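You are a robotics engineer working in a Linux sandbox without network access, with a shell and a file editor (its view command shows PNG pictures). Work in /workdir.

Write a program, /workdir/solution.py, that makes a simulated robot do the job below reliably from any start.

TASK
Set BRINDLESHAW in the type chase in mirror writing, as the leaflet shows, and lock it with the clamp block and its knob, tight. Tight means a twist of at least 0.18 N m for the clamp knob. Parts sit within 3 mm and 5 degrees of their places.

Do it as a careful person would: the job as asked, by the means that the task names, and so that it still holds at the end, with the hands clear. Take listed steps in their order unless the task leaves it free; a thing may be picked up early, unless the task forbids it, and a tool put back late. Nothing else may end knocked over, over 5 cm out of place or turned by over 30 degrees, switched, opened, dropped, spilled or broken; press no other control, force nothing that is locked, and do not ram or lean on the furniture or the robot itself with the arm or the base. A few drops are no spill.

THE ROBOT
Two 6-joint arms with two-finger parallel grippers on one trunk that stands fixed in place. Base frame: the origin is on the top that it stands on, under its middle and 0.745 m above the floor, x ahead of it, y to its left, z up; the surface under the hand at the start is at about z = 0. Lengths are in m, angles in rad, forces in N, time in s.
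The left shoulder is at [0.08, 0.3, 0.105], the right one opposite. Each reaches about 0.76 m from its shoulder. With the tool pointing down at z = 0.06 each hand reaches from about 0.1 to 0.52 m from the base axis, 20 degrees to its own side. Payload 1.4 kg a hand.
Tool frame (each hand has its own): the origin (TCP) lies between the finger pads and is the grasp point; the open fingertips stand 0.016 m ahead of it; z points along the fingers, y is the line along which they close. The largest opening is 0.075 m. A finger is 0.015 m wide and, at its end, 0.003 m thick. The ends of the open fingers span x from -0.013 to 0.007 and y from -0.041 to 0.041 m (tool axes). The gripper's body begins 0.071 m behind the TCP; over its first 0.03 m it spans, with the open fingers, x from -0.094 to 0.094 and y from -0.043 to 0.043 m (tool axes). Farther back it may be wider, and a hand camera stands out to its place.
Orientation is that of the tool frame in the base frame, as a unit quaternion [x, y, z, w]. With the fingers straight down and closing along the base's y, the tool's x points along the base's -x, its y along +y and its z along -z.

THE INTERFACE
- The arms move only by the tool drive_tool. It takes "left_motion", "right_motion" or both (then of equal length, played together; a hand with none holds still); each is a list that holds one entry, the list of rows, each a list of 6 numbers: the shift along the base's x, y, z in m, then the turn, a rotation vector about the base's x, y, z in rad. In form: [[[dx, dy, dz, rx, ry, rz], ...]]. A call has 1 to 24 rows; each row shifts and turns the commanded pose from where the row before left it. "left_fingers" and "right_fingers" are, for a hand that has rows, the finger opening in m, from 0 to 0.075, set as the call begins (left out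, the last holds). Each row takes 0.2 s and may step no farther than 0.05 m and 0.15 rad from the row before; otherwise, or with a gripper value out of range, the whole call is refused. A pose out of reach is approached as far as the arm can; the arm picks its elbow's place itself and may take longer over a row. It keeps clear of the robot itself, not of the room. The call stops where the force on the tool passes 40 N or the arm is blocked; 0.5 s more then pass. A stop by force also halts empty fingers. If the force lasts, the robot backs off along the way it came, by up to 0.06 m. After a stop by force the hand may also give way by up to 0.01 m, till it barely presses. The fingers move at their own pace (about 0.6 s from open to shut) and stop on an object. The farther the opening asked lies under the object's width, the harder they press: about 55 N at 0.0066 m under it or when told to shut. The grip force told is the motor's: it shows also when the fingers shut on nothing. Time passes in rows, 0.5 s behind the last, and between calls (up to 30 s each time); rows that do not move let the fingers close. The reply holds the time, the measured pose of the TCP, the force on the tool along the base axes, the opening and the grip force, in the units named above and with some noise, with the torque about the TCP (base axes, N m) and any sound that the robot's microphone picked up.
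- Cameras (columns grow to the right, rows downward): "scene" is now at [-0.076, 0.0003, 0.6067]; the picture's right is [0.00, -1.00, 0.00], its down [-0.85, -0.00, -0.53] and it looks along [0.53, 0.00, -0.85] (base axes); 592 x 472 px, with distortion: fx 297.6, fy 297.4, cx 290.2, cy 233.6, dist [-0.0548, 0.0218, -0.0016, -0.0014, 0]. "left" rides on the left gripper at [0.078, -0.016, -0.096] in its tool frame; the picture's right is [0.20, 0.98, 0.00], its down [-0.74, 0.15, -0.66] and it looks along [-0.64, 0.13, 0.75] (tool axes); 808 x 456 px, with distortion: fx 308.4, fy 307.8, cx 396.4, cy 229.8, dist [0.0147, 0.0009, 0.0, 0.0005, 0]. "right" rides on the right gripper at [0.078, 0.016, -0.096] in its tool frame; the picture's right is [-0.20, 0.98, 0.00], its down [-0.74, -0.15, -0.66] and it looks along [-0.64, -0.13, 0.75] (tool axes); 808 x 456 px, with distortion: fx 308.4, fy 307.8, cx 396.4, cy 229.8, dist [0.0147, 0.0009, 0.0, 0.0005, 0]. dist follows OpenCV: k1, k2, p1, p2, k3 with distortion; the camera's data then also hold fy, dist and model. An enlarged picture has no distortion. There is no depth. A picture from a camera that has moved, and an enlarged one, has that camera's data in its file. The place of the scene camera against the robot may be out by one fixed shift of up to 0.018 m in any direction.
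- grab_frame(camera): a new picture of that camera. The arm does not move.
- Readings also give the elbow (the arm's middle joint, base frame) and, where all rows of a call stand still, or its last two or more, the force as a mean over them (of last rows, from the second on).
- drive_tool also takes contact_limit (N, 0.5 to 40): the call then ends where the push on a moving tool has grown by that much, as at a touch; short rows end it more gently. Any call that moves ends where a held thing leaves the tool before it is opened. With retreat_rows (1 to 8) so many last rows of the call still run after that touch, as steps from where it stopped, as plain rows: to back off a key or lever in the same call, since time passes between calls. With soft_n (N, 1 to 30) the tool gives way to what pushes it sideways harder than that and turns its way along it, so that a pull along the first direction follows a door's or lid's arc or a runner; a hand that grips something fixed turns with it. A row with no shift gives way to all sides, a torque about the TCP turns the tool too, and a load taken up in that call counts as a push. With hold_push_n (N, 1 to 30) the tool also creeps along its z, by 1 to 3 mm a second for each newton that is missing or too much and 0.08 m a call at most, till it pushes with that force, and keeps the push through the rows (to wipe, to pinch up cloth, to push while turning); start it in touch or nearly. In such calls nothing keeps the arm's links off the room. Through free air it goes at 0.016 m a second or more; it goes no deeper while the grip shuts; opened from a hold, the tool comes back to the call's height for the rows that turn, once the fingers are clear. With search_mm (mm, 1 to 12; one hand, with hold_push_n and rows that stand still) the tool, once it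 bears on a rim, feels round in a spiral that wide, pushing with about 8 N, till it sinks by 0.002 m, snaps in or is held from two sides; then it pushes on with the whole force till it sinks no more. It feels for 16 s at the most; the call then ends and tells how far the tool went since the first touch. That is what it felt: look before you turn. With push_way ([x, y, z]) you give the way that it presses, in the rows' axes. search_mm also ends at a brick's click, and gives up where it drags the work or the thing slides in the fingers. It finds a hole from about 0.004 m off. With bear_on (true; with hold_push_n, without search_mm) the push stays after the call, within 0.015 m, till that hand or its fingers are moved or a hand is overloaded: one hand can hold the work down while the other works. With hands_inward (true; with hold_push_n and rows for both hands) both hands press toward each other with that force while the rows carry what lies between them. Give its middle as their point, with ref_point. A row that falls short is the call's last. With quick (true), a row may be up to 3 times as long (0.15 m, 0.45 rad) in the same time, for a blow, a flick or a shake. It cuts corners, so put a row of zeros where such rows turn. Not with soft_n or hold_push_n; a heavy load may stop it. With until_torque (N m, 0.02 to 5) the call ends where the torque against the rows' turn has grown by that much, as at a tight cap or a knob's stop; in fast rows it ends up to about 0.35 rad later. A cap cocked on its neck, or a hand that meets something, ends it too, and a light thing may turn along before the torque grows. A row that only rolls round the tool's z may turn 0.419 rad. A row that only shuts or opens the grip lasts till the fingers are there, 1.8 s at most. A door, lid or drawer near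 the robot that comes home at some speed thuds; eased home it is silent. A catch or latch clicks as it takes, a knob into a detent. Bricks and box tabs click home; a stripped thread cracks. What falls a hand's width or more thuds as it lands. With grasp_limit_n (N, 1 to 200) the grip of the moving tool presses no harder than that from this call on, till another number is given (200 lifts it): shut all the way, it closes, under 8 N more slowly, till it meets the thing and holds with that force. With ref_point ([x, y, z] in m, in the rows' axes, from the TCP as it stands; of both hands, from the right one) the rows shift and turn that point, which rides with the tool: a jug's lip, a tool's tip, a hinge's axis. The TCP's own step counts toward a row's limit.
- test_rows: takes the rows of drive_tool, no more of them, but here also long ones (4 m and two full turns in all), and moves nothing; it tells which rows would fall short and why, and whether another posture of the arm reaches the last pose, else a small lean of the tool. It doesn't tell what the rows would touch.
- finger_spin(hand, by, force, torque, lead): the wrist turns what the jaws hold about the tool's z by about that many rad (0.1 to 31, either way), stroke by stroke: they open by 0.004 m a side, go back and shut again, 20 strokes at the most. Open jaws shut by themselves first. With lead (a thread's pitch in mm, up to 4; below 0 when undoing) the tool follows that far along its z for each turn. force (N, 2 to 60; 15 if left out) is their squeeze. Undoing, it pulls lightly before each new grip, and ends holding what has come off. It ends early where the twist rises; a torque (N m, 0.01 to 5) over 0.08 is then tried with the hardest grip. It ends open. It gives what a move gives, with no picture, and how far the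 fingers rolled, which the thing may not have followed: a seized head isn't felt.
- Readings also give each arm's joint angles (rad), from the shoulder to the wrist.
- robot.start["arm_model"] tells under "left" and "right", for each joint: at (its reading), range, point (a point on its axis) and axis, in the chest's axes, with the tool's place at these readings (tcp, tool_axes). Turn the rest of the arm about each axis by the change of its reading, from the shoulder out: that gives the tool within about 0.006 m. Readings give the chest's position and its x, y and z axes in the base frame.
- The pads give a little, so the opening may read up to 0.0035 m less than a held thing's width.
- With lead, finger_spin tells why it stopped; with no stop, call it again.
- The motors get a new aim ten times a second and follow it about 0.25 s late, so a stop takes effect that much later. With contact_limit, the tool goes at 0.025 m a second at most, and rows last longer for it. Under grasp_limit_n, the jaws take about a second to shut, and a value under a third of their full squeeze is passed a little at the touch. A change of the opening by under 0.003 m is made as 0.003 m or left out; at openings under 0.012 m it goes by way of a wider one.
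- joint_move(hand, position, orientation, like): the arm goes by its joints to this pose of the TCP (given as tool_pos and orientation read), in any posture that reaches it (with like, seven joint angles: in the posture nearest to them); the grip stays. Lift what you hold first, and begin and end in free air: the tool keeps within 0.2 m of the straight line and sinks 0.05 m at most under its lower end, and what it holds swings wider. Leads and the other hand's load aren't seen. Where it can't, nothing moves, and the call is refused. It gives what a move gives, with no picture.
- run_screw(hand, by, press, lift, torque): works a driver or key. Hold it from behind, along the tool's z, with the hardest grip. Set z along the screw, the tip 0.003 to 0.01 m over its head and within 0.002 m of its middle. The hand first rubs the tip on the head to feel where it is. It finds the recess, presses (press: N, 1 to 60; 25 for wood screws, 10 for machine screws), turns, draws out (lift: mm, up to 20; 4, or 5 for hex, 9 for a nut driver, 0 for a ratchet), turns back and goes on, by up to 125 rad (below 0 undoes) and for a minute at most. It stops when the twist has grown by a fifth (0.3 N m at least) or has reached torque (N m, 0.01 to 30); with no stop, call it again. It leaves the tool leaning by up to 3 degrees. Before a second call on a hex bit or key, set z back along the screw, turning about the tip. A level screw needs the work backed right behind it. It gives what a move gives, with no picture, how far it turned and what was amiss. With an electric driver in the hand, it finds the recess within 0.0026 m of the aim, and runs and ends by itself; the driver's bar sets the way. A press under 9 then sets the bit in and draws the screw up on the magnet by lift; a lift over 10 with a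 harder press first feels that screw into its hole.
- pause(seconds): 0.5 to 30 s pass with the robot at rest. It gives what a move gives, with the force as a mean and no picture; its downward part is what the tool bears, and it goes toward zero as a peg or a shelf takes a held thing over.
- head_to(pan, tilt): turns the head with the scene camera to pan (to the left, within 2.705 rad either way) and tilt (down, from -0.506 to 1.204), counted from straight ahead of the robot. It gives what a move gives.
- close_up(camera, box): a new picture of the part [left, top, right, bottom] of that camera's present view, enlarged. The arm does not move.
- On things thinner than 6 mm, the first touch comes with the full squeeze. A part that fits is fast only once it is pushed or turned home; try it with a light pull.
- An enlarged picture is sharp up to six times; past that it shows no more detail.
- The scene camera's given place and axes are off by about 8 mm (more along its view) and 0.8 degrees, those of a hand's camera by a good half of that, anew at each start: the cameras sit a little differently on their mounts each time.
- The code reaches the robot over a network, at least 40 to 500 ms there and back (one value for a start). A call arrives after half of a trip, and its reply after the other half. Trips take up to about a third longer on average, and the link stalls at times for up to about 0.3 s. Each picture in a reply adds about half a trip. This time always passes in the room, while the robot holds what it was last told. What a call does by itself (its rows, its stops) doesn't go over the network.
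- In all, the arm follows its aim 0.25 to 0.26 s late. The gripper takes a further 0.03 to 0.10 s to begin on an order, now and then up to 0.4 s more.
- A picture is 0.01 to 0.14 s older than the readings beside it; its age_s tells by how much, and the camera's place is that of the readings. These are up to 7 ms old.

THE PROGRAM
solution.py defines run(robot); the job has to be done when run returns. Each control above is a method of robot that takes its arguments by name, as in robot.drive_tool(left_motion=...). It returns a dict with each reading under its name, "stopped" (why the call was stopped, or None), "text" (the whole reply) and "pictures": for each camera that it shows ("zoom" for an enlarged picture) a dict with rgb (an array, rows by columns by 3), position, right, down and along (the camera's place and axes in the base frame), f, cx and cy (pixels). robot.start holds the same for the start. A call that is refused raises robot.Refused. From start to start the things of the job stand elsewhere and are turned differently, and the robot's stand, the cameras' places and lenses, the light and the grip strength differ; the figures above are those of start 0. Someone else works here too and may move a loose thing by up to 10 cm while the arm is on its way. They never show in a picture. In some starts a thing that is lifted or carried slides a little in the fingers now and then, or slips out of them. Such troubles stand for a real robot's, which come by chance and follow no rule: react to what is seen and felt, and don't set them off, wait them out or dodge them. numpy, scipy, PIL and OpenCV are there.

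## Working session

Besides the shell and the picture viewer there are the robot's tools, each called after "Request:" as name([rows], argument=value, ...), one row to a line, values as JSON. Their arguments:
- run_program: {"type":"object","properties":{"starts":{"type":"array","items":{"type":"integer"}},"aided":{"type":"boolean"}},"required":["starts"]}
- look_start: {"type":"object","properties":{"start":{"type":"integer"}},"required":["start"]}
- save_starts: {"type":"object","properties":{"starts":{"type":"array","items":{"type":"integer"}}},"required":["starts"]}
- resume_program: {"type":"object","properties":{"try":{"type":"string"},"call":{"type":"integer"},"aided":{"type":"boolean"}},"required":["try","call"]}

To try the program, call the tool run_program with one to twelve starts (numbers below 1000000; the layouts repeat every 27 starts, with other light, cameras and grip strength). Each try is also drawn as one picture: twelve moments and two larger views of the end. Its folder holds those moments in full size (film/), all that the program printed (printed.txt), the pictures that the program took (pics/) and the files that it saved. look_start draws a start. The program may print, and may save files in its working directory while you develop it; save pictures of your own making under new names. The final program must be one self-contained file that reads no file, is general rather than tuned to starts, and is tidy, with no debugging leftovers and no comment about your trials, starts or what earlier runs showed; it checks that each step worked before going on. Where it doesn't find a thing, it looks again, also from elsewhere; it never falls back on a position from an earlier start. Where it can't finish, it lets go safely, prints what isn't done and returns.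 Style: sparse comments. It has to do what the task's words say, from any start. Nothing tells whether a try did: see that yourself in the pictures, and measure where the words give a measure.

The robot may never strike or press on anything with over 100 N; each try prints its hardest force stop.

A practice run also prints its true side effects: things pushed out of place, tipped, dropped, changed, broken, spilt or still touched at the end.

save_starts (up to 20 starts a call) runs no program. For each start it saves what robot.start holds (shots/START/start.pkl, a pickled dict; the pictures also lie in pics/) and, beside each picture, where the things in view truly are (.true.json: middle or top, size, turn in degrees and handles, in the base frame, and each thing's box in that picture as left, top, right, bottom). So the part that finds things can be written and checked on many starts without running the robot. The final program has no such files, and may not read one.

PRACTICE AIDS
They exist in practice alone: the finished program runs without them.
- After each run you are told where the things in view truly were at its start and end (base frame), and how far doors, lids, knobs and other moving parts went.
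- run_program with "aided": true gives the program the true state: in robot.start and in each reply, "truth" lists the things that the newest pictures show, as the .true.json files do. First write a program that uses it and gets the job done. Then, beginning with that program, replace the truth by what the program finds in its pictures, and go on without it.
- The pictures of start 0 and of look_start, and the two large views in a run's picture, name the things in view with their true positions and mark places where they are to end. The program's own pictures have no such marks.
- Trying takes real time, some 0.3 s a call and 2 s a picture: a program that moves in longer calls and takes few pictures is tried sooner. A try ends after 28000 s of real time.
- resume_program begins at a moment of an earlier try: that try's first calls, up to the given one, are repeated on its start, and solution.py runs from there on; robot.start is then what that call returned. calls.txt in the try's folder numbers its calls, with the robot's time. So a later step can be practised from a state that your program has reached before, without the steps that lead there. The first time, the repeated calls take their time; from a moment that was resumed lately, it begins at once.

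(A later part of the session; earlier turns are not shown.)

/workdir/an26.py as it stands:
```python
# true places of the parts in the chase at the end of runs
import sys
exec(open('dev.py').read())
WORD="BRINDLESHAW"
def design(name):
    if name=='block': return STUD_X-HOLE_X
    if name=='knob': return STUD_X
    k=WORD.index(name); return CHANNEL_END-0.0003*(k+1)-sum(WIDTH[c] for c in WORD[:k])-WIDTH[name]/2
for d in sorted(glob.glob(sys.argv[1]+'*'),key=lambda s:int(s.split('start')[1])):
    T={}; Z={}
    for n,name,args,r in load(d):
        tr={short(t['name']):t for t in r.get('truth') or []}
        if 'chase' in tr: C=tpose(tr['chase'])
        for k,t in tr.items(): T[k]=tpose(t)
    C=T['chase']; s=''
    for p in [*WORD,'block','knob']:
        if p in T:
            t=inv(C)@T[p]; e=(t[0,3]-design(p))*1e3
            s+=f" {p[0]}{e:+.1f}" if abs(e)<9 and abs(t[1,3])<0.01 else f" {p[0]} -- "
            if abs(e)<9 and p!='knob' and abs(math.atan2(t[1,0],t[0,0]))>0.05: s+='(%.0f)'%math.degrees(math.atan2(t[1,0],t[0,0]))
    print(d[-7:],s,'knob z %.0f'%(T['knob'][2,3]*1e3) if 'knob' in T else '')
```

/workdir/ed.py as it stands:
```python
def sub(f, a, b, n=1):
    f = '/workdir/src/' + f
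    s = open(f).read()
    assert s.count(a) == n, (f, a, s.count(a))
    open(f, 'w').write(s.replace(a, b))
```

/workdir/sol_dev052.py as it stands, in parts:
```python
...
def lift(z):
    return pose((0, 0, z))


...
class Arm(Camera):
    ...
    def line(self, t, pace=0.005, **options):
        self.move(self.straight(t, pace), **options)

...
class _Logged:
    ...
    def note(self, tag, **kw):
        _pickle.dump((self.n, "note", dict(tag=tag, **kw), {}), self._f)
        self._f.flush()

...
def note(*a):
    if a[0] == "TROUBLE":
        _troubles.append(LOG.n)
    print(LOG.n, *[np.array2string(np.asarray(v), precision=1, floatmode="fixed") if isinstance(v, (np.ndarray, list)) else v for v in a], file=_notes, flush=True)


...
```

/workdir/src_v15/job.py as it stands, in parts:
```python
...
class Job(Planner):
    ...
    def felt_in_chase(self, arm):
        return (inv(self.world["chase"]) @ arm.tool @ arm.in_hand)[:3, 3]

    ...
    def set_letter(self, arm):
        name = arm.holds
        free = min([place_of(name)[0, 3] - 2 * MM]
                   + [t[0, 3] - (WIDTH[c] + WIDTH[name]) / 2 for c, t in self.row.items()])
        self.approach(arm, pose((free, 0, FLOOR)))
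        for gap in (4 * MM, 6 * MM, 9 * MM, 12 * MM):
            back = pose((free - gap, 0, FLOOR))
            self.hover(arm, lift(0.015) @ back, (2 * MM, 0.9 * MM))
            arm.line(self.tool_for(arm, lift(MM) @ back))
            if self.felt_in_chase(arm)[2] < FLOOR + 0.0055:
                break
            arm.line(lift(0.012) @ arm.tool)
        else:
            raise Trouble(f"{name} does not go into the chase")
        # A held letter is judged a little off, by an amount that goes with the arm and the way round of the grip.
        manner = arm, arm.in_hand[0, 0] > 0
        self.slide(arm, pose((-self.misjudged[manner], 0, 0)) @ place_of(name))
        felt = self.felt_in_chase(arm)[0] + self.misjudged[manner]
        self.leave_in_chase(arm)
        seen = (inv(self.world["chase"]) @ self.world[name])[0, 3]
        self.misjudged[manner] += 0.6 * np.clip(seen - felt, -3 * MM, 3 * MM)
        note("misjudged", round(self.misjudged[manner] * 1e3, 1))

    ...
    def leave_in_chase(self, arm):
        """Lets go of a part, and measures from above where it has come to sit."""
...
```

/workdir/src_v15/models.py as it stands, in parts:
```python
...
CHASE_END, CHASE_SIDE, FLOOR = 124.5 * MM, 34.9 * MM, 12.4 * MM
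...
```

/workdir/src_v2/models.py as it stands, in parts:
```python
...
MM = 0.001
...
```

```bash
cd /workdir; python3 an26.py runs/049_; python3 an26.py runs/050_; python3 an26.py runs/052_
```

```text
tart267  B-0.8 R-0.5 I-0.2 N-0.3 D+0.5 L+0.7 E-1.1 S-0.2 H-0.3 A-0.9 W-0.3 b+0.2 k+0.1 knob z 33
tart274  B-0.9 R-0.9 I+0.2 N-0.1 D+0.4 L+0.4 E+1.3 S+1.2 H+1.8 A+2.0 W+1.2 b+0.9 k+0.6 knob z 33
tart275  B-0.2 R+0.0 I+0.3 N+0.6 D+0.9 L+1.0 E+1.5 S+1.4 H+1.4 A+2.4 W+0.8 b+1.1 k+0.6 knob z 33
tart276  B-1.1 R-0.3 I-0.8 N-0.0 D-0.6 L+0.7 E+0.4 S+0.8 H+0.7 A+1.4 W+1.6 b-0.6 k+0.1 knob z 33
tart277  B-0.2 R+0.0 I+0.1 N+0.1 D+0.8 L+1.0 E+1.1 S+1.0 H+1.7 A+2.0 W+2.5 b+0.7 k+0.6 knob z 33
tart283  B-1.2 R-0.9 I-0.6 N-0.6 D+0.3 L+0.5 E+0.8 S+0.8 H+0.7 A+1.2 W+0.8 b+0.4 k+0.5 knob z 33
tart286  B-0.7 R-0.4 I-0.2 N-0.4 D+0.5 L+0.6 E+0.9 S+0.7 H+1.6 A+2.1 W+2.5 b+1.0 k+0.9 knob z 33
tart288  B-1.2 R-1.2 I-0.3 N-0.3 D+0.3 L+1.0 E+1.2 S+0.2 H+0.7 A+1.4 W+0.7 b-0.2 k+0.4 knob z 33
tart294  B-0.8 R-0.6 I-0.3 N-0.3 D+0.4 L+0.7 E-0.1 S+0.7 H-0.4 A+0.1 W-0.4 b+0.1 k+1.1 knob z 33
tart296  B-0.7 R+0.3 I+0.2 N+0.1 D+0.4 L+1.4 E+1.3 S+1.0 H+0.6 A+0.6 W+0.8 b+0.5 k+1.2 knob z 33
tart278  B-0.7 R-0.6 I-0.4 N+0.5 D+0.2 L+1.1 E+0.9 S+1.0 H+0.3 A+0.3 W+0.6 b-0.4 k+1.2 knob z 33
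tart279  B-0.3 R+0.1 I+0.4 N+0.4 D+0.2 L+0.5 E+0.8 S+1.8 H+1.7 A+2.2 W+1.8 b+0.4 k+0.5 knob z 33
tart281  B+0.2 R+0.5 I+0.8 N+0.7 D+1.5 L+1.6 E+1.9 S+1.8 H+1.6 A+2.1 W+2.6 b+1.1 k+1.0 knob z 33
tart282  B-0.9 R-0.7 I-0.5 N+0.3 D+0.0 L+1.0 E+1.1 S+1.0 H+1.6 A+1.9 W+1.3 b+1.2 k+1.2 knob z 33
tart284  B-0.3 R+0.1 I+0.1 N+0.4 D+0.8 L+1.2 E+1.8 S+2.2 H+2.5 A+2.3 W+1.9 b+1.5 k+1.0 knob z 33
tart285  B+0.3 R+0.5 I+0.6 N+0.5 D+1.0 L+1.2 E+1.1 S+2.0 H+1.6 A+2.0 W+2.2 b+0.2 k+1.2 knob z 33
tart287  B-1.0 R-1.2 I-0.6 N-0.2 D-0.2 L+0.2 E+0.2 S+0.3 H+1.2 A+1.0 W+1.6 b+1.2 k+1.4 knob z 33
tart289  B-1.6 R-0.9 I-0.6 N-0.4 D-1.0 L-0.2 E-0.4 S-0.0 H+0.7 A+0.8 W-0.2 b-0.8 k+0.0 knob z 33
tart297  B-0.8 R+0.0 I-0.1 N+0.6 D-0.1 L+0.9 E+0.5 S+1.2 H+1.6 A+1.6 W+1.8 b+1.0 k+0.5 knob z 33
tart298  B-0.3 R+0.1 I+0.4 N+0.4 D+1.2 L+1.5 E+1.8 S+1.8 H+0.7 A+1.2 W+0.8 b+0.4 k+0.5 knob z 33
tart299  B-0.2 R-0.1 I+0.5 N+0.5 D+0.7 L+0.2 E+1.0 S+1.1 H+1.2 A+1.6 W+2.0 b+0.6 k+0.9 knob z 33
tart300  B-0.9 R-0.4 I-0.3 N-0.3 D-0.3 L-0.4 E-0.2 S+0.2 H+0.7 A+0.6 W+0.7 b+0.4 k+0.2 knob z 33
art1080  B-0.8 R-0.7 I-0.1 N-0.4 D-0.1 L+0.6 E+0.8 S+1.2 H+1.6 A+1.6 W+1.5 b+1.0 k+0.5 knob z 33
art1082  B-0.2 R-0.6 I+0.0 N+0.5 D+0.7 L+1.1 E+1.0 S+1.1 H+1.2 A+1.6 W+2.0 b+0.1 k+0.9 knob z 33
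art1087  B-0.2 R-0.1 I+0.1 N-0.0 D+0.7 L+0.9 E+1.0 S+0.8 H+1.6 A+1.9 W+1.3 b+0.6 k+0.5 knob z 33
art1089  B-0.3 R+0.1 I+0.4 N+0.4 D+1.2 L+1.5 E+1.8 S+1.8 H+1.7 A+2.2 W+2.8 b+1.4 k+1.5 knob z 33
art1091  B+0.2 R-0.5 I-0.2 N+0.6 D+0.5 L+0.6 E+0.9 S+1.8 H+1.7 A+2.0 W+1.6 b+0.1 k+1.0 knob z 33
art1092  B-0.9 R-0.7 I+0.4 N+0.3 D+1.0 L+1.0 E+1.1 S+1.0 H+1.6 A+2.0 W+2.3 b+0.4 k+1.3 knob z 33
art1093  B-0.2 R+0.1 I+0.5 N+0.4 D+0.3 L+0.5 E+0.8 S+1.8 H+1.7 A+2.2 W+1.8 b+0.4 k+0.5 knob z 33
art1095  B-0.6 R+0.5 I+0.6 N+0.5 D+1.0 L+1.2 E+1.3 S+2.0 H+1.7 A+2.0 W+0.4 b+0.2 k+1.2 knob z 33
art1101  B-0.3 R-0.2 I+0.7 N+0.3 D+0.6 L+1.6 E+1.5 S+2.2 H+1.6 A+2.6 W+2.7 b-0.0 k+0.7 knob z 33
art1103  B-1.3 R-1.1 I-1.8 N-1.0 D-1.3 L-1.1 E-1.0 S-0.2 H-1.4 A-1.0 W-0.6 b-0.3 k+0.6 knob z 33
art1105  B-0.7 R-0.5 I-0.4 N-0.7 D+0.0 L+0.0 E+0.1 S+0.8 H+0.8 A+1.0 W+1.2 b+1.2 k+0.2 knob z 33
art1106  B-0.9 R-1.7 I-0.8 N-1.1 D-0.6 L-0.6 E-0.7 S-0.0 H+0.6 A+0.6 W+0.8 b+0.5 k+1.2 knob z 33
```

View /workdir/runs/051_start7045/film.png

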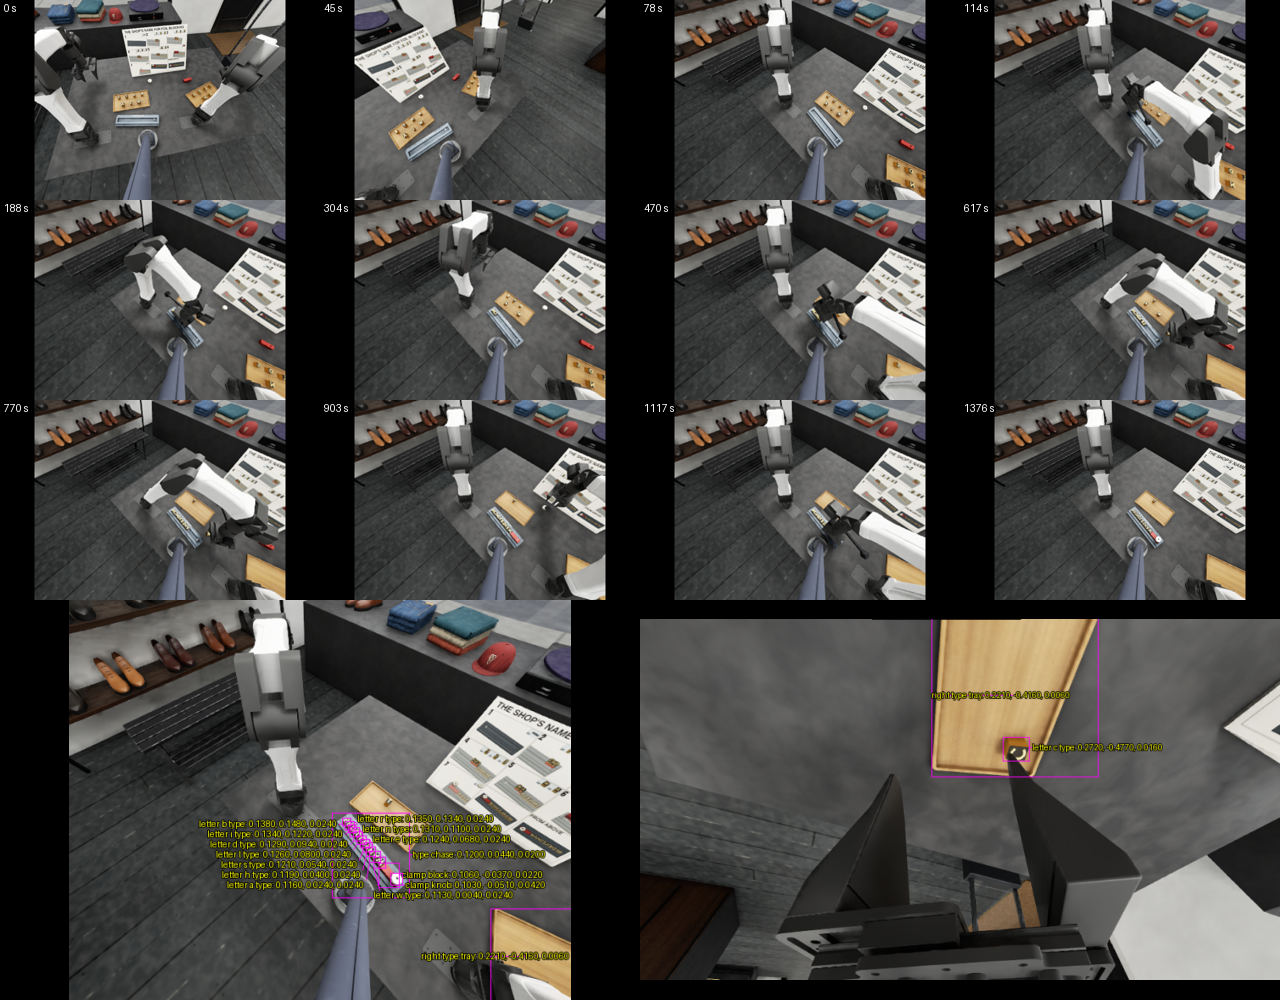

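```bash
cd /workdir; python3 - <<'E'
from ed import sub
sub('job.py','''        felt = self.felt_in_chase(arm)[0] + self.misjudged[manner]
        self.leave_in_chase(arm)
''','''        high = self.felt_in_chase(arm)[2] - FLOOR
        if high > 3 * MM:
            note("LOWER AGAIN", round(high * 1e3, 1))
            arm.line(lift(MM - high) @ arm.tool, 0.003)
            note("LOWERED", self.felt_in_chase(arm)[1:] * 1e3 - (0, 12.4), arm.force)
        felt = self.felt_in_chase(arm)[0] + self.misjudged[manner]
        self.leave_in_chase(arm)
''')
E
./build.sh plan.py job.py; grep -n "def card_edges" -B2 -A10 src/models.py; diff -r src src_v15
```

```text
257-
258-
259:def card_edges(eye):
260-    unit = np.array([(-0.5, 0, 0), (-0.5, 0, 1), (0.5, 0, 1), (0.5, 0, 0)])
261-    corners = apply(CARD_FACE, unit * (CARD_WIDTH, 0, CARD_SLANT))
262-    return np.vstack([edge(a, b, 0.01, DARKER) for a, b in zip(corners, np.roll(corners, -1, 0))])
263-
264-
265-def edges_of(name, eye):
266-    if fallen(name):
267-        return fallen_edges(name, eye)
268-    return {"block": block_edges, "knob": knob_edges, "chase": chase_edges, "card": card_edges}[name](eye)
269-
diff -r src/job.py src_v15/job.py
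334,338d333
<         high = self.felt_in_chase(arm)[2] - FLOOR
<         if high > 3 * MM:
<             note("LOWER AGAIN", round(high * 1e3, 1))
<             arm.line(lift(MM - high) @ arm.tool, 0.003)
<             note("LOWERED", self.felt_in_chase(arm)[1:] * 1e3 - (0, 12.4), arm.force)
```

Request:
run_program(starts=[1101,2703,2704,2706,2708,2714,2717,2718,2719,2720,2722,2724], aided=true)

```text
start 1101: the program ran to its end; ended at 1327 s after 865 calls; force stops 0; side effects: none; picture: runs/053_start1101/film.png
truly, at the start (base frame, m): type chase middle [0.171, -0.145, 0.02], turned -14.0 degrees; letter b type middle [0.29, -0.398, 0.016], turned -79.0 degrees; letter r type middle [0.225, 0.138, 0.016], turned -92.0 degrees; letter i type middle [0.174, 0.214, 0.016], turned -92.0 degrees; letter n type middle [0.281, -0.348, 0.016], turned -79.0 degrees; letter d type middle [0.334, -0.339, 0.016], turned -79.0 degrees; letter l type middle [0.343, -0.388, 0.016], turned -79.0 degrees; letter e type middle [0.23, 0.288, 0.016], turned -92.0 degrees; letter s type middle [0.325, -0.289, 0.016], turned -79.0 degrees; letter h type middle [0.227, 0.188, 0.016], turned -92.0 degrees; letter a type middle [0.175, 0.264, 0.016], turned -92.0 degrees; letter w type middle [0.172, 0.164, 0.016], turned -92.0 degrees; clamp block middle [0.409, 0.186, 0.011], turned -177.0 degrees; clamp knob middle [0.441, 0.12, 0.009], turned 161.0 degrees; right type tray middle [0.312, -0.368, 0.006], turned -79.0 degrees; letter c type middle [0.352, -0.437, 0.016], turned -79.0 degrees
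truly, at the end (base frame, m): type chase middle [0.171, -0.145, 0.02], turned -14.0 degrees; letter b type middle [0.274, -0.17, 0.024], turned -14.0 degrees; letter r type middle [0.26, -0.167, 0.024], turned -14.0 degrees; letter i type middle [0.248, -0.164, 0.024], turned -14.0 degrees; letter n type middle [0.236, -0.161, 0.024], turned -14.0 degrees; letter d type middle [0.221, -0.157, 0.024], turned -14.0 degrees; letter l type middle [0.207, -0.154, 0.024], turned -14.0 degrees; letter e type middle [0.195, -0.15, 0.024], turned -14.0 degrees; letter s type middle [0.181, -0.148, 0.024], turned -14.0 degrees; letter h type middle [0.167, -0.144, 0.024], turned -14.0 degrees; letter a type middle [0.151, -0.14, 0.024], turned -14.0 degrees; letter w type middle [0.133, -0.135, 0.024], turned -14.0 degrees; clamp block middle [0.091, -0.126, 0.022], turned -13.0 degrees; clamp knob middle [0.077, -0.122, 0.042], turned 78.0 degrees; right type tray middle [0.312, -0.368, 0.006], turned -79.0 degrees; letter c type middle [0.352, -0.437, 0.016], turned -79.0 degrees
BRINDLESHAW is set and the knob is tight.
real seconds 1270 cpu 91 calls 865 troubles at []

start 2703: the program ran to its end; ended at 1396 s after 784 calls; force stops 0; side effects: none; picture: runs/053_start2703/film.png
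truly, at the start (base frame, m): type chase middle [0.226, -0.002, 0.02], turned 34.0 degrees; letter b type middle [0.263, -0.308, 0.016], turned -82.0 degrees; letter r type middle [0.408, 0.223, 0.016], turned -91.0 degrees; letter i type middle [0.355, 0.299, 0.016], turned -91.0 degrees; letter n type middle [0.256, -0.259, 0.016], turned -82.0 degrees; letter d type middle [0.31, -0.251, 0.016], turned -82.0 degrees; letter l type middle [0.317, -0.301, 0.016], turned -82.0 degrees; letter e type middle [0.411, 0.373, 0.016], turned -91.0 degrees; letter s type middle [0.303, -0.202, 0.016], turned -82.0 degrees; letter h type middle [0.409, 0.273, 0.016], turned -91.0 degrees; letter a type middle [0.356, 0.349, 0.016], turned -91.0 degrees; letter w type middle [0.355, 0.249, 0.016], turned -91.0 degrees; clamp block middle [0.413, -0.1, 0.011], turned -58.0 degrees; clamp knob middle [-0.005, -0.146, 0.009], turned 95.0 degrees; letter t type middle [0.41, 0.323, 0.016], turned -91.0 degrees; left type tray middle [0.382, 0.299, 0.006], turned -91.0 degrees
truly, at the end (base frame, m): type chase middle [0.225, -0.002, 0.02], turned 34.0 degrees; letter b type middle [0.313, 0.057, 0.024], turned 34.0 degrees; letter r type middle [0.302, 0.049, 0.024], turned 34.0 degrees; letter i type middle [0.292, 0.042, 0.024], turned 34.0 degrees; letter n type middle [0.281, 0.036, 0.024], turned 34.0 degrees; letter d type middle [0.268, 0.027, 0.024], turned 34.0 degrees; letter l type middle [0.256, 0.019, 0.024], turned 34.0 degrees; letter e type middle [0.245, 0.012, 0.024], turned 34.0 degrees; letter s type middle [0.234, 0.004, 0.024], turned 34.0 degrees; letter h type middle [0.221, -0.004, 0.024], turned 35.0 degrees; letter a type middle [0.208, -0.013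, 0.024], turned 34.0 degrees; letter w type middle [0.192, -0.024, 0.024], turned 34.0 degrees; clamp block middle [0.158, -0.047, 0.022], turned 34.0 degrees; clamp knob middle [0.145, -0.055, 0.042], turned -58.0 degrees; letter c type middle [0.324, -0.35, 0.016], turned -82.0 degrees; right type tray middle [0.287, -0.28, 0.006], turned -82.0 degrees
BRINDLESHAW is set and the knob is tight.
real seconds 1272 cpu 86 calls 784 troubles at []

start 2704: the program ran to its end; ended at 1007 s after 682 calls; force stops 0; side effects: none; picture: runs/053_start2704/film.png
truly, at the start (base frame, m): type chase middle [0.165, 0.035, 0.02], turned -102.0 degrees; letter b type middle [0.336, -0.285, 0.016], turned -103.0 degrees; letter r type middle [0.268, 0.276, 0.016], turned -80.0 degrees; letter i type middle [0.201, 0.341, 0.016], turned -80.0 degrees; letter n type middle [0.347, -0.236, 0.016], turned -103.0 degrees; letter d type middle [0.4, -0.248, 0.016], turned -103.0 degrees; letter l type middle [0.389, -0.297, 0.016], turned -103.0 degrees; letter s type middle [0.411, -0.199, 0.016], turned -103.0 degrees; letter h type middle [0.259, 0.325, 0.016], turned -80.0 degrees; letter w type middle [0.21, 0.291, 0.016], turned -80.0 degrees; clamp block middle [0.392, 0.167, 0.011], turned -85.0 degrees; clamp knob middle [0.141, -0.154, 0.009], turned 81.0 degrees; letter c type middle [0.378, -0.345, 0.016], turned -103.0 degrees; right type tray middle [0.368, -0.266, 0.006], turned -103.0 degrees; letter t type middle [0.25, 0.375, 0.016], turned -80.0 degrees; left type tray middle [0.228, 0.345, 0.006], turned -80.0 degrees
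truly, at the end (base frame, m): type chase middle [0.165, 0.035, 0.02], turned -102.0 degrees; letter b type middle [0.143, -0.068, 0.024], turned -102.0 degrees; letter r type middle [0.146, -0.055, 0.024], turned -102.0 degrees; letter i type middle [0.148, -0.043, 0.024], turned -102.0 degrees; letter n type middle [0.151, -0.03, 0.024], turned -102.0 degrees; letter d type middle [0.154, -0.015, 0.024], turned -102.0 degrees; letter l type middle [0.158, -0.002, 0.024], turned -102.0 degrees; letter e type middle [0.16, 0.011, 0.024], turned -102.0 degrees; letter s type middle [0.163, 0.025, 0.024], turned -102.0 degrees; letter h type middle [0.166, 0.04, 0.024], turned -102.0 degrees; letter a type middle [0.169, 0.056, 0.024], turned -102.0 degrees; letter w type middle [0.173, 0.075, 0.024], turned -102.0 degrees; clamp block middle [0.182, 0.115, 0.022], turned -102.0 degrees; clamp knob middle [0.185, 0.13, 0.042], turned 45.0 degrees; letter t type middle [0.25, 0.375, 0.016], turned -80.0 degrees; left type tray middle [0.228, 0.345, 0.006], turned -80.0 degrees
BRINDLESHAW is set and the knob is tight.
real seconds 1000 cpu 76 calls 682 troubles at [241, 464]

start 2706: the program ran to its end; ended at 1331 s after 732 calls; force stops 0; side effects: none; picture: runs/053_start2706/film.png
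truly, at the start (base frame, m): type chase middle [0.209, -0.102, 0.02], turned -144.0 degrees; letter b type middle [0.301, -0.458, 0.016], turned -85.0 degrees; letter r type middle [0.292, 0.098, 0.016], turned -101.0 degrees; letter i type middle [0.254, 0.182, 0.016], turned -101.0 degrees; letter n type middle [0.297, -0.408, 0.016], turned -85.0 degrees; letter d type middle [0.351, -0.403, 0.016], turned -85.0 degrees; letter l type middle [0.355, -0.453, 0.016], turned -85.0 degrees; letter e type middle [0.322, 0.245, 0.016], turned -101.0 degrees; letter s type middle [0.346, -0.354, 0.016], turned -85.0 degrees; letter h type middle [0.302, 0.147, 0.016], turned -101.0 degrees; letter a type middle [0.264, 0.231, 0.016], turned -101.0 degrees; letter w type middle [0.244, 0.133, 0.016], turned -101.0 degrees; clamp block middle [0.165, 0.065, 0.011], turned 100.0 degrees; clamp knob middle [0.113, -0.427, 0.009], turned -96.0 degrees; letter t type middle [0.312, 0.196, 0.016], turned -101.0 degrees; right type tray middle [0.326, -0.431, 0.006], turned -85.0 degrees
truly, at the end (base frame, m): type chase middle [0.208, -0.102, 0.02], turned -144.0 degrees; letter b type middle [0.123, -0.164, 0.024], turned -144.0 degrees; letter r type middle [0.134, -0.156, 0.024], turned -144.0 degrees; letter i type middle [0.144, -0.149, 0.024], turned -144.0 degrees; letter n type middle [0.154, -0.141, 0.024], turned -144.0 degrees; letter d type middle [0.167, -0.132, 0.024], turned -144.0 degrees; letter l type middle [0.178, -0.124, 0.024], turned -144.0 degrees; letter e type middle [0.189, -0.117, 0.024], turned -144.0 degrees; letter s type middle [0.2, -0.109, 0.024], turned -144.0 degrees; letter h type middle [0.212, -0.1, 0.024], turned -145.0 degrees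; letter a type middle [0.225, -0.09, 0.024], turned -145.0 degrees; letter w type middle [0.241, -0.079, 0.024], turned -145.0 degrees; clamp block middle [0.274, -0.055, 0.022], turned -144.0 degrees; clamp knob middle [0.287, -0.045, 0.042], turned -21.0 degrees; right type tray middle [0.326, -0.431, 0.006], turned -85.0 degrees; letter c type middle [0.359, -0.503, 0.016], turned -85.0 degrees
BRINDLESHAW is set and the knob is tight.
real seconds 1193 cpu 80 calls 732 troubles at []

start 2708: the program ran to its end; ended at 1113 s after 649 calls; force stops 0; side effects: none; picture: runs/053_start2708/film.png
truly, at the start (base frame, m): type chase middle [0.182, -0.065, 0.02], turned -114.0 degrees; letter b type middle [0.26, -0.353, 0.016], turned -113.0 degrees; letter r type middle [0.267, 0.18, 0.016], turned -107.0 degrees; letter i type middle [0.237, 0.268, 0.016], turned -107.0 degrees; letter n type middle [0.28, -0.307, 0.016], turned -113.0 degrees; letter d type middle [0.329, -0.328, 0.016], turned -113.0 degrees; letter l type middle [0.31, -0.374, 0.016], turned -113.0 degrees; letter e type middle [0.311, 0.324, 0.016], turned -107.0 degrees; letter s type middle [0.349, -0.282, 0.016], turned -113.0 degrees; letter h type middle [0.281, 0.228, 0.016], turned -107.0 degrees; letter a type middle [0.252, 0.316, 0.016], turned -107.0 degrees; letter w type middle [0.222, 0.22, 0.016], turned -107.0 degrees; clamp block middle [0.438, -0.122, 0.011], turned 42.0 degrees; clamp knob middle [0.31, -0.03, 0.009], turned 25.0 degrees; letter t type middle [0.296, 0.276, 0.016], turned -107.0 degrees; right type tray middle [0.295, -0.341, 0.006], turned -113.0 degrees
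truly, at the end (base frame, m): type chase middle [0.182, -0.065, 0.02], turned -114.0 degrees; letter b type middle [0.138, -0.161, 0.024], turned -115.0 degrees; letter r type middle [0.144, -0.148, 0.024], turned -115.0 degrees; letter i type middle [0.149, -0.137, 0.024], turned -115.0 degrees; letter n type middle [0.155, -0.126, 0.024], turned -115.0 degrees; letter d type middle [0.16, -0.112, 0.024], turned -115.0 degrees; letter l type middle [0.166, -0.099, 0.024], turned -115.0 degrees; letter e type middle [0.172, -0.086, 0.024], turned -114.0 degrees; letter s type middle [0.178, -0.074, 0.024], turned -114.0 degrees; letter h type middle [0.184, -0.061, 0.024], turned -114.0 degrees; letter a type middle [0.191, -0.046, 0.024], turned -114.0 degrees; letter w type middle [0.198, -0.028, 0.024], turned -114.0 degrees; clamp block middle [0.216, 0.01, 0.022], turned -114.0 degrees; clamp knob middle [0.222, 0.023, 0.042], turned 85.0 degrees; letter c type middle [0.291, -0.42, 0.016], turned -113.0 degrees; right type tray middle [0.295, -0.341, 0.006], turned -113.0 degrees
BRINDLESHAW is set and the knob is tight.
real seconds 1054 cpu 79 calls 649 troubles at []

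start 2714: the program ran to its end; ended at 1140 s after 711 calls; force stops 0; side effects: none; picture: runs/053_start2714/film.png
truly, at the start (base frame, m): type chase middle [0.188, -0.101, 0.02], turned 163.0 degrees; letter b type middle [0.244, -0.454, 0.016], turned -88.0 degrees; letter r type middle [0.229, 0.03, 0.016], turned -89.0 degrees; letter i type middle [0.173, 0.104, 0.016], turned -89.0 degrees; letter n type middle [0.242, -0.404, 0.016], turned -88.0 degrees; letter d type middle [0.296, -0.403, 0.016], turned -88.0 degrees; letter l type middle [0.298, -0.453, 0.016], turned -88.0 degrees; letter e type middle [0.225, 0.18, 0.016], turned -89.0 degrees; letter s type middle [0.295, -0.353, 0.016], turned -88.0 degrees; letter h type middle [0.227, 0.08, 0.016], turned -89.0 degrees; letter a type middle [0.172, 0.154, 0.016], turned -89.0 degrees; letter w type middle [0.174, 0.054, 0.016], turned -89.0 degrees; clamp block middle [0.408, -0.263, 0.011], turned 85.0 degrees; letter c type middle [0.3, -0.503, 0.016], turned -88.0 degrees; right type tray middle [0.27, -0.429, 0.006], turned -88.0 degrees; letter t type middle [0.226, 0.13, 0.016], turned -89.0 degrees
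truly, at the end (base frame, m): type chase middle [0.188, -0.101, 0.02], turned 163.0 degrees; letter b type middle [0.087, -0.069, 0.024], turned 163.0 degrees; letter r type middle [0.1, -0.073, 0.024], turned 163.0 degrees; letter i type middle [0.112, -0.077, 0.024], turned 163.0 degrees; letter n type middle [0.124, -0.081, 0.024], turned 163.0 degrees; letter d type middle [0.139, -0.085, 0.024], turned 163.0 degrees; letter l type middle [0.152, -0.09, 0.024], turned 163.0 degrees; letter e type middle [0.164, -0.093, 0.024], turned 163.0 degrees; letter s type middle [0.178, -0.097, 0.024], turned 163.0 degrees; letter h type middle [0.192, -0.102, 0.024], turned 163.0 degrees; letter a type middle [0.207, -0.107, 0.024], turned 163.0 degrees; letter w type middle [0.226, -0.113, 0.024], turned 163.0 degrees; clamp block middle [0.265, -0.125, 0.022], turned 163.0 degrees; clamp knob middle [0.28, -0.13, 0.042], turned -175.0 degrees; right type tray middle [0.27, -0.429, 0.006], turned -88.0 degrees; letter c type middle [0.3, -0.503, 0.016], turned -88.0 degrees
BRINDLESHAW is set and the knob is tight.
real seconds 1089 cpu 88 calls 711 troubles at []

start 2717: the program ran to its end; ended at 1147 s after 725 calls; force stops 0; side effects: none; picture: runs/053_start2717/film.png
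truly, at the start (base frame, m): type chase middle [0.216, -0.021, 0.02], turned 109.0 degrees; letter b type middle [0.222, -0.314, 0.016], turned -99.0 degrees; letter r type middle [0.371, 0.262, 0.016], turned -74.0 degrees; letter i type middle [0.299, 0.32, 0.016], turned -74.0 degrees; letter n type middle [0.23, -0.265, 0.016], turned -99.0 degrees; letter d type middle [0.283, -0.274, 0.016], turned -99.0 degrees; letter l type middle [0.275, -0.323, 0.016], turned -99.0 degrees; letter e type middle [0.331, 0.407, 0.016], turned -74.0 degrees; letter s type middle [0.291, -0.224, 0.016], turned -99.0 degrees; letter h type middle [0.358, 0.31, 0.016], turned -74.0 degrees; letter a type middle [0.286, 0.368, 0.016], turned -74.0 degrees; letter w type middle [0.313, 0.272, 0.016], turned -74.0 degrees; clamp block middle [0.288, 0.149, 0.011], turned -152.0 degrees; clamp knob middle [0.414, -0.05, 0.009], turned 1.0 degrees; letter t type middle [0.345, 0.359, 0.016], turned -74.0 degrees; left type tray middle [0.325, 0.327, 0.006], turned -74.0 degrees
truly, at the end (base frame, m): type chase middle [0.215, -0.021, 0.02], turned 109.0 degrees; letter b type middle [0.181, 0.08, 0.024], turned 109.0 degrees; letter r type middle [0.186, 0.066, 0.024], turned 109.0 degrees; letter i type middle [0.189, 0.055, 0.024], turned 109.0 degrees; letter n type middle [0.194, 0.043, 0.024], turned 109.0 degrees; letter d type middle [0.199, 0.027, 0.024], turned 109.0 degrees; letter l type middle [0.203, 0.014, 0.024], turned 109.0 degrees; letter e type middle [0.208, 0.002, 0.024], turned 109.0 degrees; letter s type middle [0.212, -0.011, 0.024], turned 109.0 degrees; letter h type middle [0.217, -0.025, 0.024], turned 109.0 degrees; letter a type middle [0.222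, -0.041, 0.024], turned 109.0 degrees; letter w type middle [0.228, -0.059, 0.024], turned 109.0 degrees; clamp block middle [0.242, -0.098, 0.022], turned 109.0 degrees; clamp knob middle [0.247, -0.112, 0.042], turned 40.0 degrees; letter c type middle [0.267, -0.372, 0.016], turned -99.0 degrees; right type tray middle [0.253, -0.294, 0.006], turned -99.0 degrees
BRINDLESHAW is set and the knob is tight.
real seconds 1104 cpu 79 calls 725 troubles at [76, 81]

start 2718: the program ran to its end; ended at 1072 s after 621 calls; force stops 0; side effects: none; picture: runs/053_start2718/film.png
truly, at the start (base frame, m): type chase middle [0.245, -0.218, 0.02], turned 124.0 degrees; letter b type middle [0.202, 0.132, 0.016], turned 79.0 degrees; letter r type middle [0.06, -0.459, 0.016], turned 94.0 degrees; letter i type middle [0.119, -0.53, 0.016], turned 94.0 degrees; letter n type middle [0.192, 0.083, 0.016], turned 79.0 degrees; letter d type middle [0.139, 0.094, 0.016], turned 79.0 degrees; letter l type middle [0.149, 0.143, 0.016], turned 79.0 degrees; letter e type middle [0.07, -0.608, 0.016], turned 94.0 degrees; letter s type middle [0.129, 0.045, 0.016], turned 79.0 degrees; letter h type middle [0.064, -0.508, 0.016], turned 94.0 degrees; letter a type middle [0.122, -0.58, 0.016], turned 94.0 degrees; letter w type middle [0.116, -0.48, 0.016], turned 94.0 degrees; clamp knob middle [0.06, -0.094, 0.009], turned -91.0 degrees; letter c type middle [0.159, 0.192, 0.016], turned 79.0 degrees; right type tray middle [0.17, 0.113, 0.006], turned 79.0 degrees; left type tray middle [0.092, -0.532, 0.006], turned 94.0 degrees
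truly, at the end (base frame, m): type chase middle [0.244, -0.218, 0.02], turned 124.0 degrees; letter b type middle [0.185, -0.131, 0.024], turned 124.0 degrees; letter r type middle [0.193, -0.143, 0.024], turned 124.0 degrees; letter i type middle [0.2, -0.153, 0.024], turned 124.0 degrees; letter n type middle [0.207, -0.163, 0.024], turned 124.0 degrees; letter d type middle [0.216, -0.176, 0.024], turned 124.0 degrees; letter l type middle [0.223, -0.188, 0.024], turned 124.0 degrees; letter e type middle [0.231, -0.198, 0.024], turned 124.0 degrees; letter s type middle [0.238, -0.21, 0.024], turned 124.0 degrees; letter h type middle [0.247, -0.222, 0.024], turned 124.0 degrees; letter a type middle [0.256, -0.236, 0.024], turned 124.0 degrees; letter w type middle [0.268, -0.252, 0.024], turned 124.0 degrees; clamp block middle [0.29, -0.286, 0.022], turned 124.0 degrees; clamp knob middle [0.299, -0.298, 0.042], turned 25.0 degrees; left type tray middle [0.092, -0.532, 0.006], turned 94.0 degrees; letter t type middle [0.067, -0.558, 0.016], turned 94.0 degrees
BRINDLESHAW is set and the knob is tight.
real seconds 1020 cpu 70 calls 621 troubles at []

start 2719: the program ran to its end; ended at 1034 s after 674 calls; force stops 0; side effects: none; picture: runs/053_start2719/film.png
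truly, at the start (base frame, m): type chase middle [0.237, -0.241, 0.02], turned -129.0 degrees; letter b type middle [0.177, -0.527, 0.016], turned -115.0 degrees; letter r type middle [0.373, -0.022, 0.016], turned -87.0 degrees; letter i type middle [0.316, 0.051, 0.016], turned -87.0 degrees; letter n type middle [0.198, -0.482, 0.016], turned -115.0 degrees; letter d type middle [0.247, -0.505, 0.016], turned -115.0 degrees; letter l type middle [0.226, -0.55, 0.016], turned -115.0 degrees; letter e type middle [0.367, 0.128, 0.016], turned -87.0 degrees; letter h type middle [0.371, 0.028, 0.016], turned -87.0 degrees; letter a type middle [0.314, 0.101, 0.016], turned -87.0 degrees; letter w type middle [0.318, 0.001, 0.016], turned -87.0 degrees; clamp block middle [0.108, -0.01, 0.011], turned 132.0 degrees; clamp knob middle [0.412, -0.427, 0.009], turned 138.0 degrees; letter t type middle [0.369, 0.078, 0.016], turned -87.0 degrees; leaflet middle [0.575, -0.114, 0.133], turned -93.0 degrees; left type tray middle [0.343, 0.052, 0.006], turned -87.0 degrees
truly, at the end (base frame, m): type chase middle [0.237, -0.241, 0.02], turned -129.0 degrees; letter b type middle [0.172, -0.324, 0.024], turned -128.0 degrees; letter r type middle [0.18, -0.313, 0.024], turned -128.0 degrees; letter i type middle [0.188, -0.304, 0.024], turned -128.0 degrees; letter n type middle [0.196, -0.294, 0.024], turned -128.0 degrees; letter d type middle [0.206, -0.282, 0.024], turned -128.0 degrees; letter l type middle [0.214, -0.271, 0.024], turned -128.0 degrees; letter e type middle [0.222, -0.26, 0.024], turned -128.0 degrees; letter s type middle [0.231, -0.249, 0.024], turned -128.0 degrees; letter h type middle [0.24, -0.238, 0.024], turned -129.0 degrees; letter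 a type middle [0.25, -0.225, 0.024], turned -129.0 degrees; letter w type middle [0.263, -0.21, 0.024], turned -129.0 degrees; clamp block middle [0.288, -0.177, 0.022], turned -128.0 degrees; clamp knob middle [0.297, -0.166, 0.042], turned 110.0 degrees; right type tray middle [0.212, -0.516, 0.006], turned -115.0 degrees; letter c type middle [0.204, -0.595, 0.016], turned -115.0 degrees
BRINDLESHAW is set and the knob is tight.
real seconds 1021 cpu 81 calls 674 troubles at []

start 2720: the program ran to its end; ended at 1150 s after 722 calls; force stops 0; side effects: none; picture: runs/053_start2720/film.png
truly, at the start (base frame, m): type chase middle [0.286, -0.1, 0.02], turned -2.0 degrees; letter b type middle [0.256, -0.369, 0.016], turned -85.0 degrees; letter r type middle [0.282, 0.149, 0.016], turned -105.0 degrees; letter i type middle [0.249, 0.235, 0.016], turned -105.0 degrees; letter n type middle [0.252, -0.319, 0.016], turned -85.0 degrees; letter d type middle [0.306, -0.314, 0.016], turned -85.0 degrees; letter l type middle [0.31, -0.364, 0.016], turned -85.0 degrees; letter e type middle [0.321, 0.294, 0.016], turned -105.0 degrees; letter s type middle [0.302, -0.264, 0.016], turned -85.0 degrees; letter h type middle [0.295, 0.197, 0.016], turned -105.0 degrees; letter a type middle [0.262, 0.283, 0.016], turned -105.0 degrees; letter w type middle [0.237, 0.187, 0.016], turned -105.0 degrees; clamp block middle [0.2, 0.0, 0.011], turned -100.0 degrees; clamp knob middle [0.084, 0.131, 0.009], turned 57.0 degrees; letter t type middle [0.308, 0.245, 0.016], turned -105.0 degrees; right type tray middle [0.281, -0.341, 0.006], turned -85.0 degrees
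truly, at the end (base frame, m): type chase middle [0.285, -0.1, 0.02], turned -2.0 degrees; letter b type middle [0.391, -0.104, 0.024], turned -2.0 degrees; letter r type middle [0.377, -0.103, 0.024], turned -2.0 degrees; letter i type middle [0.364, -0.103, 0.024], turned -2.0 degrees; letter n type middle [0.351, -0.102, 0.024], turned -2.0 degrees; letter d type middle [0.336, -0.102, 0.024], turned -2.0 degrees; letter l type middle [0.322, -0.101, 0.024], turned -2.0 degrees; letter e type middle [0.309, -0.101, 0.024], turned -2.0 degrees; letter s type middle [0.295, -0.1, 0.024], turned -3.0 degrees; letter h type middle [0.28, -0.1, 0.024], turned -3.0 degrees; letter a type middle [0.264, -0.099, 0.024], turned -3.0 degrees; letter w type middle [0.244, -0.098, 0.024], turned -3.0 degrees; clamp block middle [0.203, -0.097, 0.022], turned -2.0 degrees; clamp knob middle [0.189, -0.096, 0.042], turned 115.0 degrees; letter c type middle [0.314, -0.414, 0.016], turned -85.0 degrees; right type tray middle [0.281, -0.341, 0.006], turned -85.0 degrees
BRINDLESHAW is set and the knob is tight.
real seconds 1132 cpu 84 calls 722 troubles at []

start 2722: the program ran to its end; ended at 1286 s after 765 calls; force stops 0; side effects: none; picture: runs/053_start2722/film.png
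truly, at the start (base frame, m): type chase middle [0.199, -0.008, 0.02], turned -175.0 degrees; letter b type middle [0.264, -0.258, 0.016], turned -98.0 degrees; letter r type middle [0.298, 0.134, 0.016], turned -95.0 degrees; letter i type middle [0.25, 0.213, 0.016], turned -95.0 degrees; letter n type middle [0.271, -0.209, 0.016], turned -98.0 degrees; letter d type middle [0.325, -0.217, 0.016], turned -98.0 degrees; letter l type middle [0.318, -0.266, 0.016], turned -98.0 degrees; letter e type middle [0.311, 0.283, 0.016], turned -95.0 degrees; letter s type middle [0.332, -0.167, 0.016], turned -98.0 degrees; letter h type middle [0.302, 0.183, 0.016], turned -95.0 degrees; letter a type middle [0.255, 0.263, 0.016], turned -95.0 degrees; letter w type middle [0.246, 0.163, 0.016], turned -95.0 degrees; clamp block middle [0.079, 0.14, 0.011], turned -128.0 degrees; clamp knob middle [0.124, -0.123, 0.009], turned -72.0 degrees; letter c type middle [0.31, -0.316, 0.016], turned -98.0 degrees; letter t type middle [0.306, 0.233, 0.016], turned -95.0 degrees
truly, at the end (base frame, m): type chase middle [0.199, -0.008, 0.02], turned -175.0 degrees; letter b type middle [0.094, -0.017, 0.024], turned -175.0 degrees; letter r type middle [0.108, -0.016, 0.024], turned -175.0 degrees; letter i type middle [0.12, -0.015, 0.024], turned -175.0 degrees; letter n type middle [0.132, -0.014, 0.024], turned -175.0 degrees; letter d type middle [0.148, -0.013, 0.024], turned -175.0 degrees; letter l type middle [0.162, -0.011, 0.024], turned -175.0 degrees; letter e type middle [0.175, -0.01, 0.024], turned -175.0 degrees; letter s type middle [0.188, -0.009, 0.024], turned -175.0 degrees; letter h type middle [0.203, -0.007, 0.024], turned -175.0 degrees; letter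 a type middle [0.219, -0.006, 0.024], turned -175.0 degrees; letter w type middle [0.238, -0.005, 0.024], turned -175.0 degrees; clamp block middle [0.281, -0.001, 0.022], turned -175.0 degrees; clamp knob middle [0.295, 0.0, 0.042], turned 12.0 degrees; letter c type middle [0.311, -0.316, 0.016], turned -99.0 degrees; right type tray middle [0.294, -0.237, 0.006], turned -98.0 degrees
BRINDLESHAW is set and the knob is tight.
real seconds 1242 cpu 125 calls 765 troubles at [65, 222, 436, 488]

start 2724: the program ran to its end; ended at 1963 s after 970 calls; force stops 0; side effects: none; picture: runs/053_start2724/film.png
truly, at the start (base frame, m): type chase middle [0.165, 0.016, 0.02], turned -85.0 degrees; letter b type middle [0.253, -0.275, 0.016], turned -119.0 degrees; letter r type middle [0.374, 0.219, 0.016], turned -87.0 degrees; letter i type middle [0.316, 0.292, 0.016], turned -87.0 degrees; letter n type middle [0.277, -0.232, 0.016], turned -119.0 degrees; letter d type middle [0.324, -0.258, 0.016], turned -119.0 degrees; letter l type middle [0.3, -0.302, 0.016], turned -119.0 degrees; letter e type middle [0.367, 0.369, 0.016], turned -87.0 degrees; letter s type middle [0.348, -0.214, 0.016], turned -119.0 degrees; letter h type middle [0.372, 0.269, 0.016], turned -87.0 degrees; letter a type middle [0.314, 0.342, 0.016], turned -87.0 degrees; letter w type middle [0.319, 0.242, 0.016], turned -87.0 degrees; clamp block middle [0.334, -0.047, 0.011], turned -80.0 degrees; clamp knob middle [0.367, 0.046, 0.009], turned -41.0 degrees; letter t type middle [0.369, 0.319, 0.016], turned -87.0 degrees; left type tray middle [0.343, 0.293, 0.006], turned -87.0 degrees
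truly, at the end (base frame, m): type chase middle [0.165, 0.016, 0.02], turned -85.0 degrees; letter b type middle [0.175, -0.089, 0.024], turned -85.0 degrees; letter r type middle [0.174, -0.075, 0.024], turned -85.0 degrees; letter i type middle [0.173, -0.063, 0.024], turned -85.0 degrees; letter n type middle [0.172, -0.05, 0.024], turned -85.0 degrees; letter d type middle [0.17, -0.034, 0.024], turned -85.0 degrees; letter l type middle [0.169, -0.02, 0.024], turned -85.0 degrees; letter e type middle [0.168, -0.007, 0.024], turned -85.0 degrees; letter s type middle [0.166, 0.007, 0.024], turned -86.0 degrees; letter h type middle [0.165, 0.022, 0.024], turned -86.0 degrees; letter a type middle [0.163, 0.039, 0.024], turned -85.0 degrees; letter w type middle [0.161, 0.058, 0.024], turned -85.0 degrees; clamp block middle [0.158, 0.098, 0.022], turned -85.0 degrees; clamp knob middle [0.157, 0.113, 0.042], turned 29.0 degrees; letter c type middle [0.276, -0.345, 0.016], turned -119.0 degrees; right type tray middle [0.288, -0.267, 0.006], turned -119.0 degrees
BRINDLESHAW is set and the knob is tight.
real seconds 1727 cpu 394 calls 970 troubles at [78, 102, 117, 122, 126, 130, 134, 139, 143, 148, 155, 163, 170, 177, 181, 206, 222, 245, 299, 369, 435, 758]
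```

```bash
cd /workdir; python3 an26.py runs/053_; grep -H "TROUBLE\|LOWER" runs/053_*/notes.txt | cut -c6-200
```

```text
art1101  B-0.3 R-0.2 I-0.3 N+0.3 D+0.6 L+0.6 E+1.3 S+1.2 H+1.6 A+1.6 W+2.5 b+0.2 k+0.7 knob z 33
art2703  B-0.3 R+0.4 I+0.5 N+1.1 D+1.1 L+1.0 E+1.2 S+1.6 H+1.2 A+2.0 W+2.1 b+1.7 k+1.5 knob z 33
art2704  B-0.9 R+0.1 I+0.2 N-0.1 D+0.4 L+1.2 E+1.3 S+1.0 H+0.6 A+0.9 W+1.0 b+0.7 k+0.4 knob z 33
art2706  B-1.1 R-0.3 I-0.2 N-0.0 D+0.0 L+0.7 E+1.0 S+1.4 H+1.3 A+1.4 W+1.6 b+1.4 k+0.1 knob z 33
art2708  B-0.7 R-0.6 I-0.4 N+0.1 D+1.1 L+1.1 E+0.0 S+0.6 H+1.2 A+1.2 W+1.5 b+0.1 k+0.8 knob z 33
art2714  B-0.3 R+0.4 I+0.1 N+0.4 D+0.8 L+1.2 E+2.1 S+1.5 H+1.6 A+2.3 W+1.9 b+1.8 k+1.0 knob z 33
art2717  B+0.3 R-0.2 I+0.7 N+0.7 D-0.2 L+0.5 E+0.8 S+1.2 H+1.2 A+1.0 W+1.6 b+0.9 k+1.0 knob z 33
art2718  B-1.2 R-1.2 I-1.1 N-0.3 D-0.3 L+0.1 E+0.6 S+0.8 H+0.7 A+0.6 W+0.2 b+0.4 k+0.4 knob z 33
art2719  B-0.9 R-0.1 I+0.2 N+0.4 D+0.6 L+1.3 E+1.0 S+0.8 H+1.5 A+1.6 W+1.3 b+0.6 k+1.5 knob z 33
art2720  B-0.2 R+0.1 I-0.6 N-0.6 D+0.3 L+0.5 E+0.8 S+0.8 H+0.7 A+1.2 W+0.7 b+0.4 k+1.4 knob z 33
art2722  B-0.9 R-0.6 I-0.3 N+0.6 D+0.5 L+0.7 E+0.9 S+1.8 H+1.6 A+2.1 W+2.7 b+0.2 k+1.2 knob z 33
art2724  B-0.8 R-0.5 I-0.2 N-0.3 D-0.5 L-0.3 E-0.0 S-0.2 H-0.3 A-0.9 W-0.4 b+0.2 k+0.2 knob z 33
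053_start1101/notes.txt:349 LOWER AGAIN 5.0
053_start1101/notes.txt:350 LOWERED [0.1 0.2] [ 0.4 -4.3  1.7]
053_start1101/notes.txt:451 LOWER AGAIN 3.0
053_start1101/notes.txt:452 LOWERED [-0.1  0.5] [ 0.0 -4.4  2.3]
053_start2704/notes.txt:241 TROUBLE Stopped('stopped in row 6 (right hand): the held thing left the tool; the commanded pose is now the measured one')
053_start2704/notes.txt:464 TROUBLE Stopped('stopped in row 6 (left hand): the held thing left the tool; the commanded pose is now the measured one')
053_start2706/notes.txt:113 LOWER AGAIN 3.4
053_start2706/notes.txt:114 LOWERED [-1.3  3.2] [ 1.1 -1.0  3.3]
053_start2717/notes.txt:76 TROUBLE Trouble('B is not under the hand')
053_start2717/notes.txt:81 TROUBLE Trouble('B lies elsewhere')
053_start2722/notes.txt:65 TROUBLE Trouble('B lies elsewhere')
053_start2722/notes.txt:222 TROUBLE Stopped('stopped in row 7 (right hand): the held thing left the tool; the commanded pose is now the measured one')
053_start2722/notes.txt:436 TROUBLE Stopped('stopped in row 15 (left hand): the held thing left the tool; the commanded pose is now the measured one')
053_start2722/notes.txt:488 TROUBLE Trouble('A is not where it was')
053_start2724/notes.txt:78 TROUBLE Stopped('stopped in row 6 (right hand): the held thing left the tool; the commanded pose is now the measured one')
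053_start2724/notes.txt:102 TROUBLE Stopped('stopped in row 13 (left hand): the held thing left the tool; the commanded pose is now the measured one')
053_start2724/notes.txt:117 TROUBLE Trouble('B lies another way up')
053_start2724/notes.txt:122 TROUBLE Trouble('B lies another way up')
053_start2724/notes.txt:126 TROUBLE Trouble('B lies another way up')
053_start2724/notes.txt:130 TROUBLE Trouble('B lies another way up')
053_start2724/notes.txt:134 TROUBLE Trouble('B lies another way up')
053_start2724/notes.txt:139 TROUBLE Trouble('B lies another way up')
053_start2724/notes.txt:143 TROUBLE Trouble('B lies another way up')
053_start2724/notes.txt:148 TROUBLE Trouble('B lies another way up')
053_start2724/notes.txt:155 TROUBLE Trouble('B lies another way up')
053_start2724/notes.txt:163 TROUBLE Trouble('B lies another way up')
053_start2724/notes.txt:170 TROUBLE Trouble('B lies another way up')
053_start2724/notes.txt:177 TROUBLE Trouble('B lies another way up')
053_start2724/notes.txt:181 TROUBLE Trouble('B lies another way up')
053_start2724/notes.txt:206 TROUBLE Trouble('B lies another way up')
053_start2724/notes.txt:222 TROUBLE Trouble('B0 is not alone between the fingers')
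053_start2724/notes.txt:245 TROUBLE Trouble('B lies another way up')
053_start2724/notes.txt:299 TROUBLE Trouble('B lies elsewhere')
053_start2724/notes.txt:369 TROUBLE Trouble('R cannot be set from here')
053_start2724/notes.txt:435 TROUBLE Trouble('I cannot be set from here')
053_start2724/notes.txt:758 TROUBLE Stopped('stopped in row 5 (left hand): the held thing left the tool; the commanded pose is now the measured one')
```

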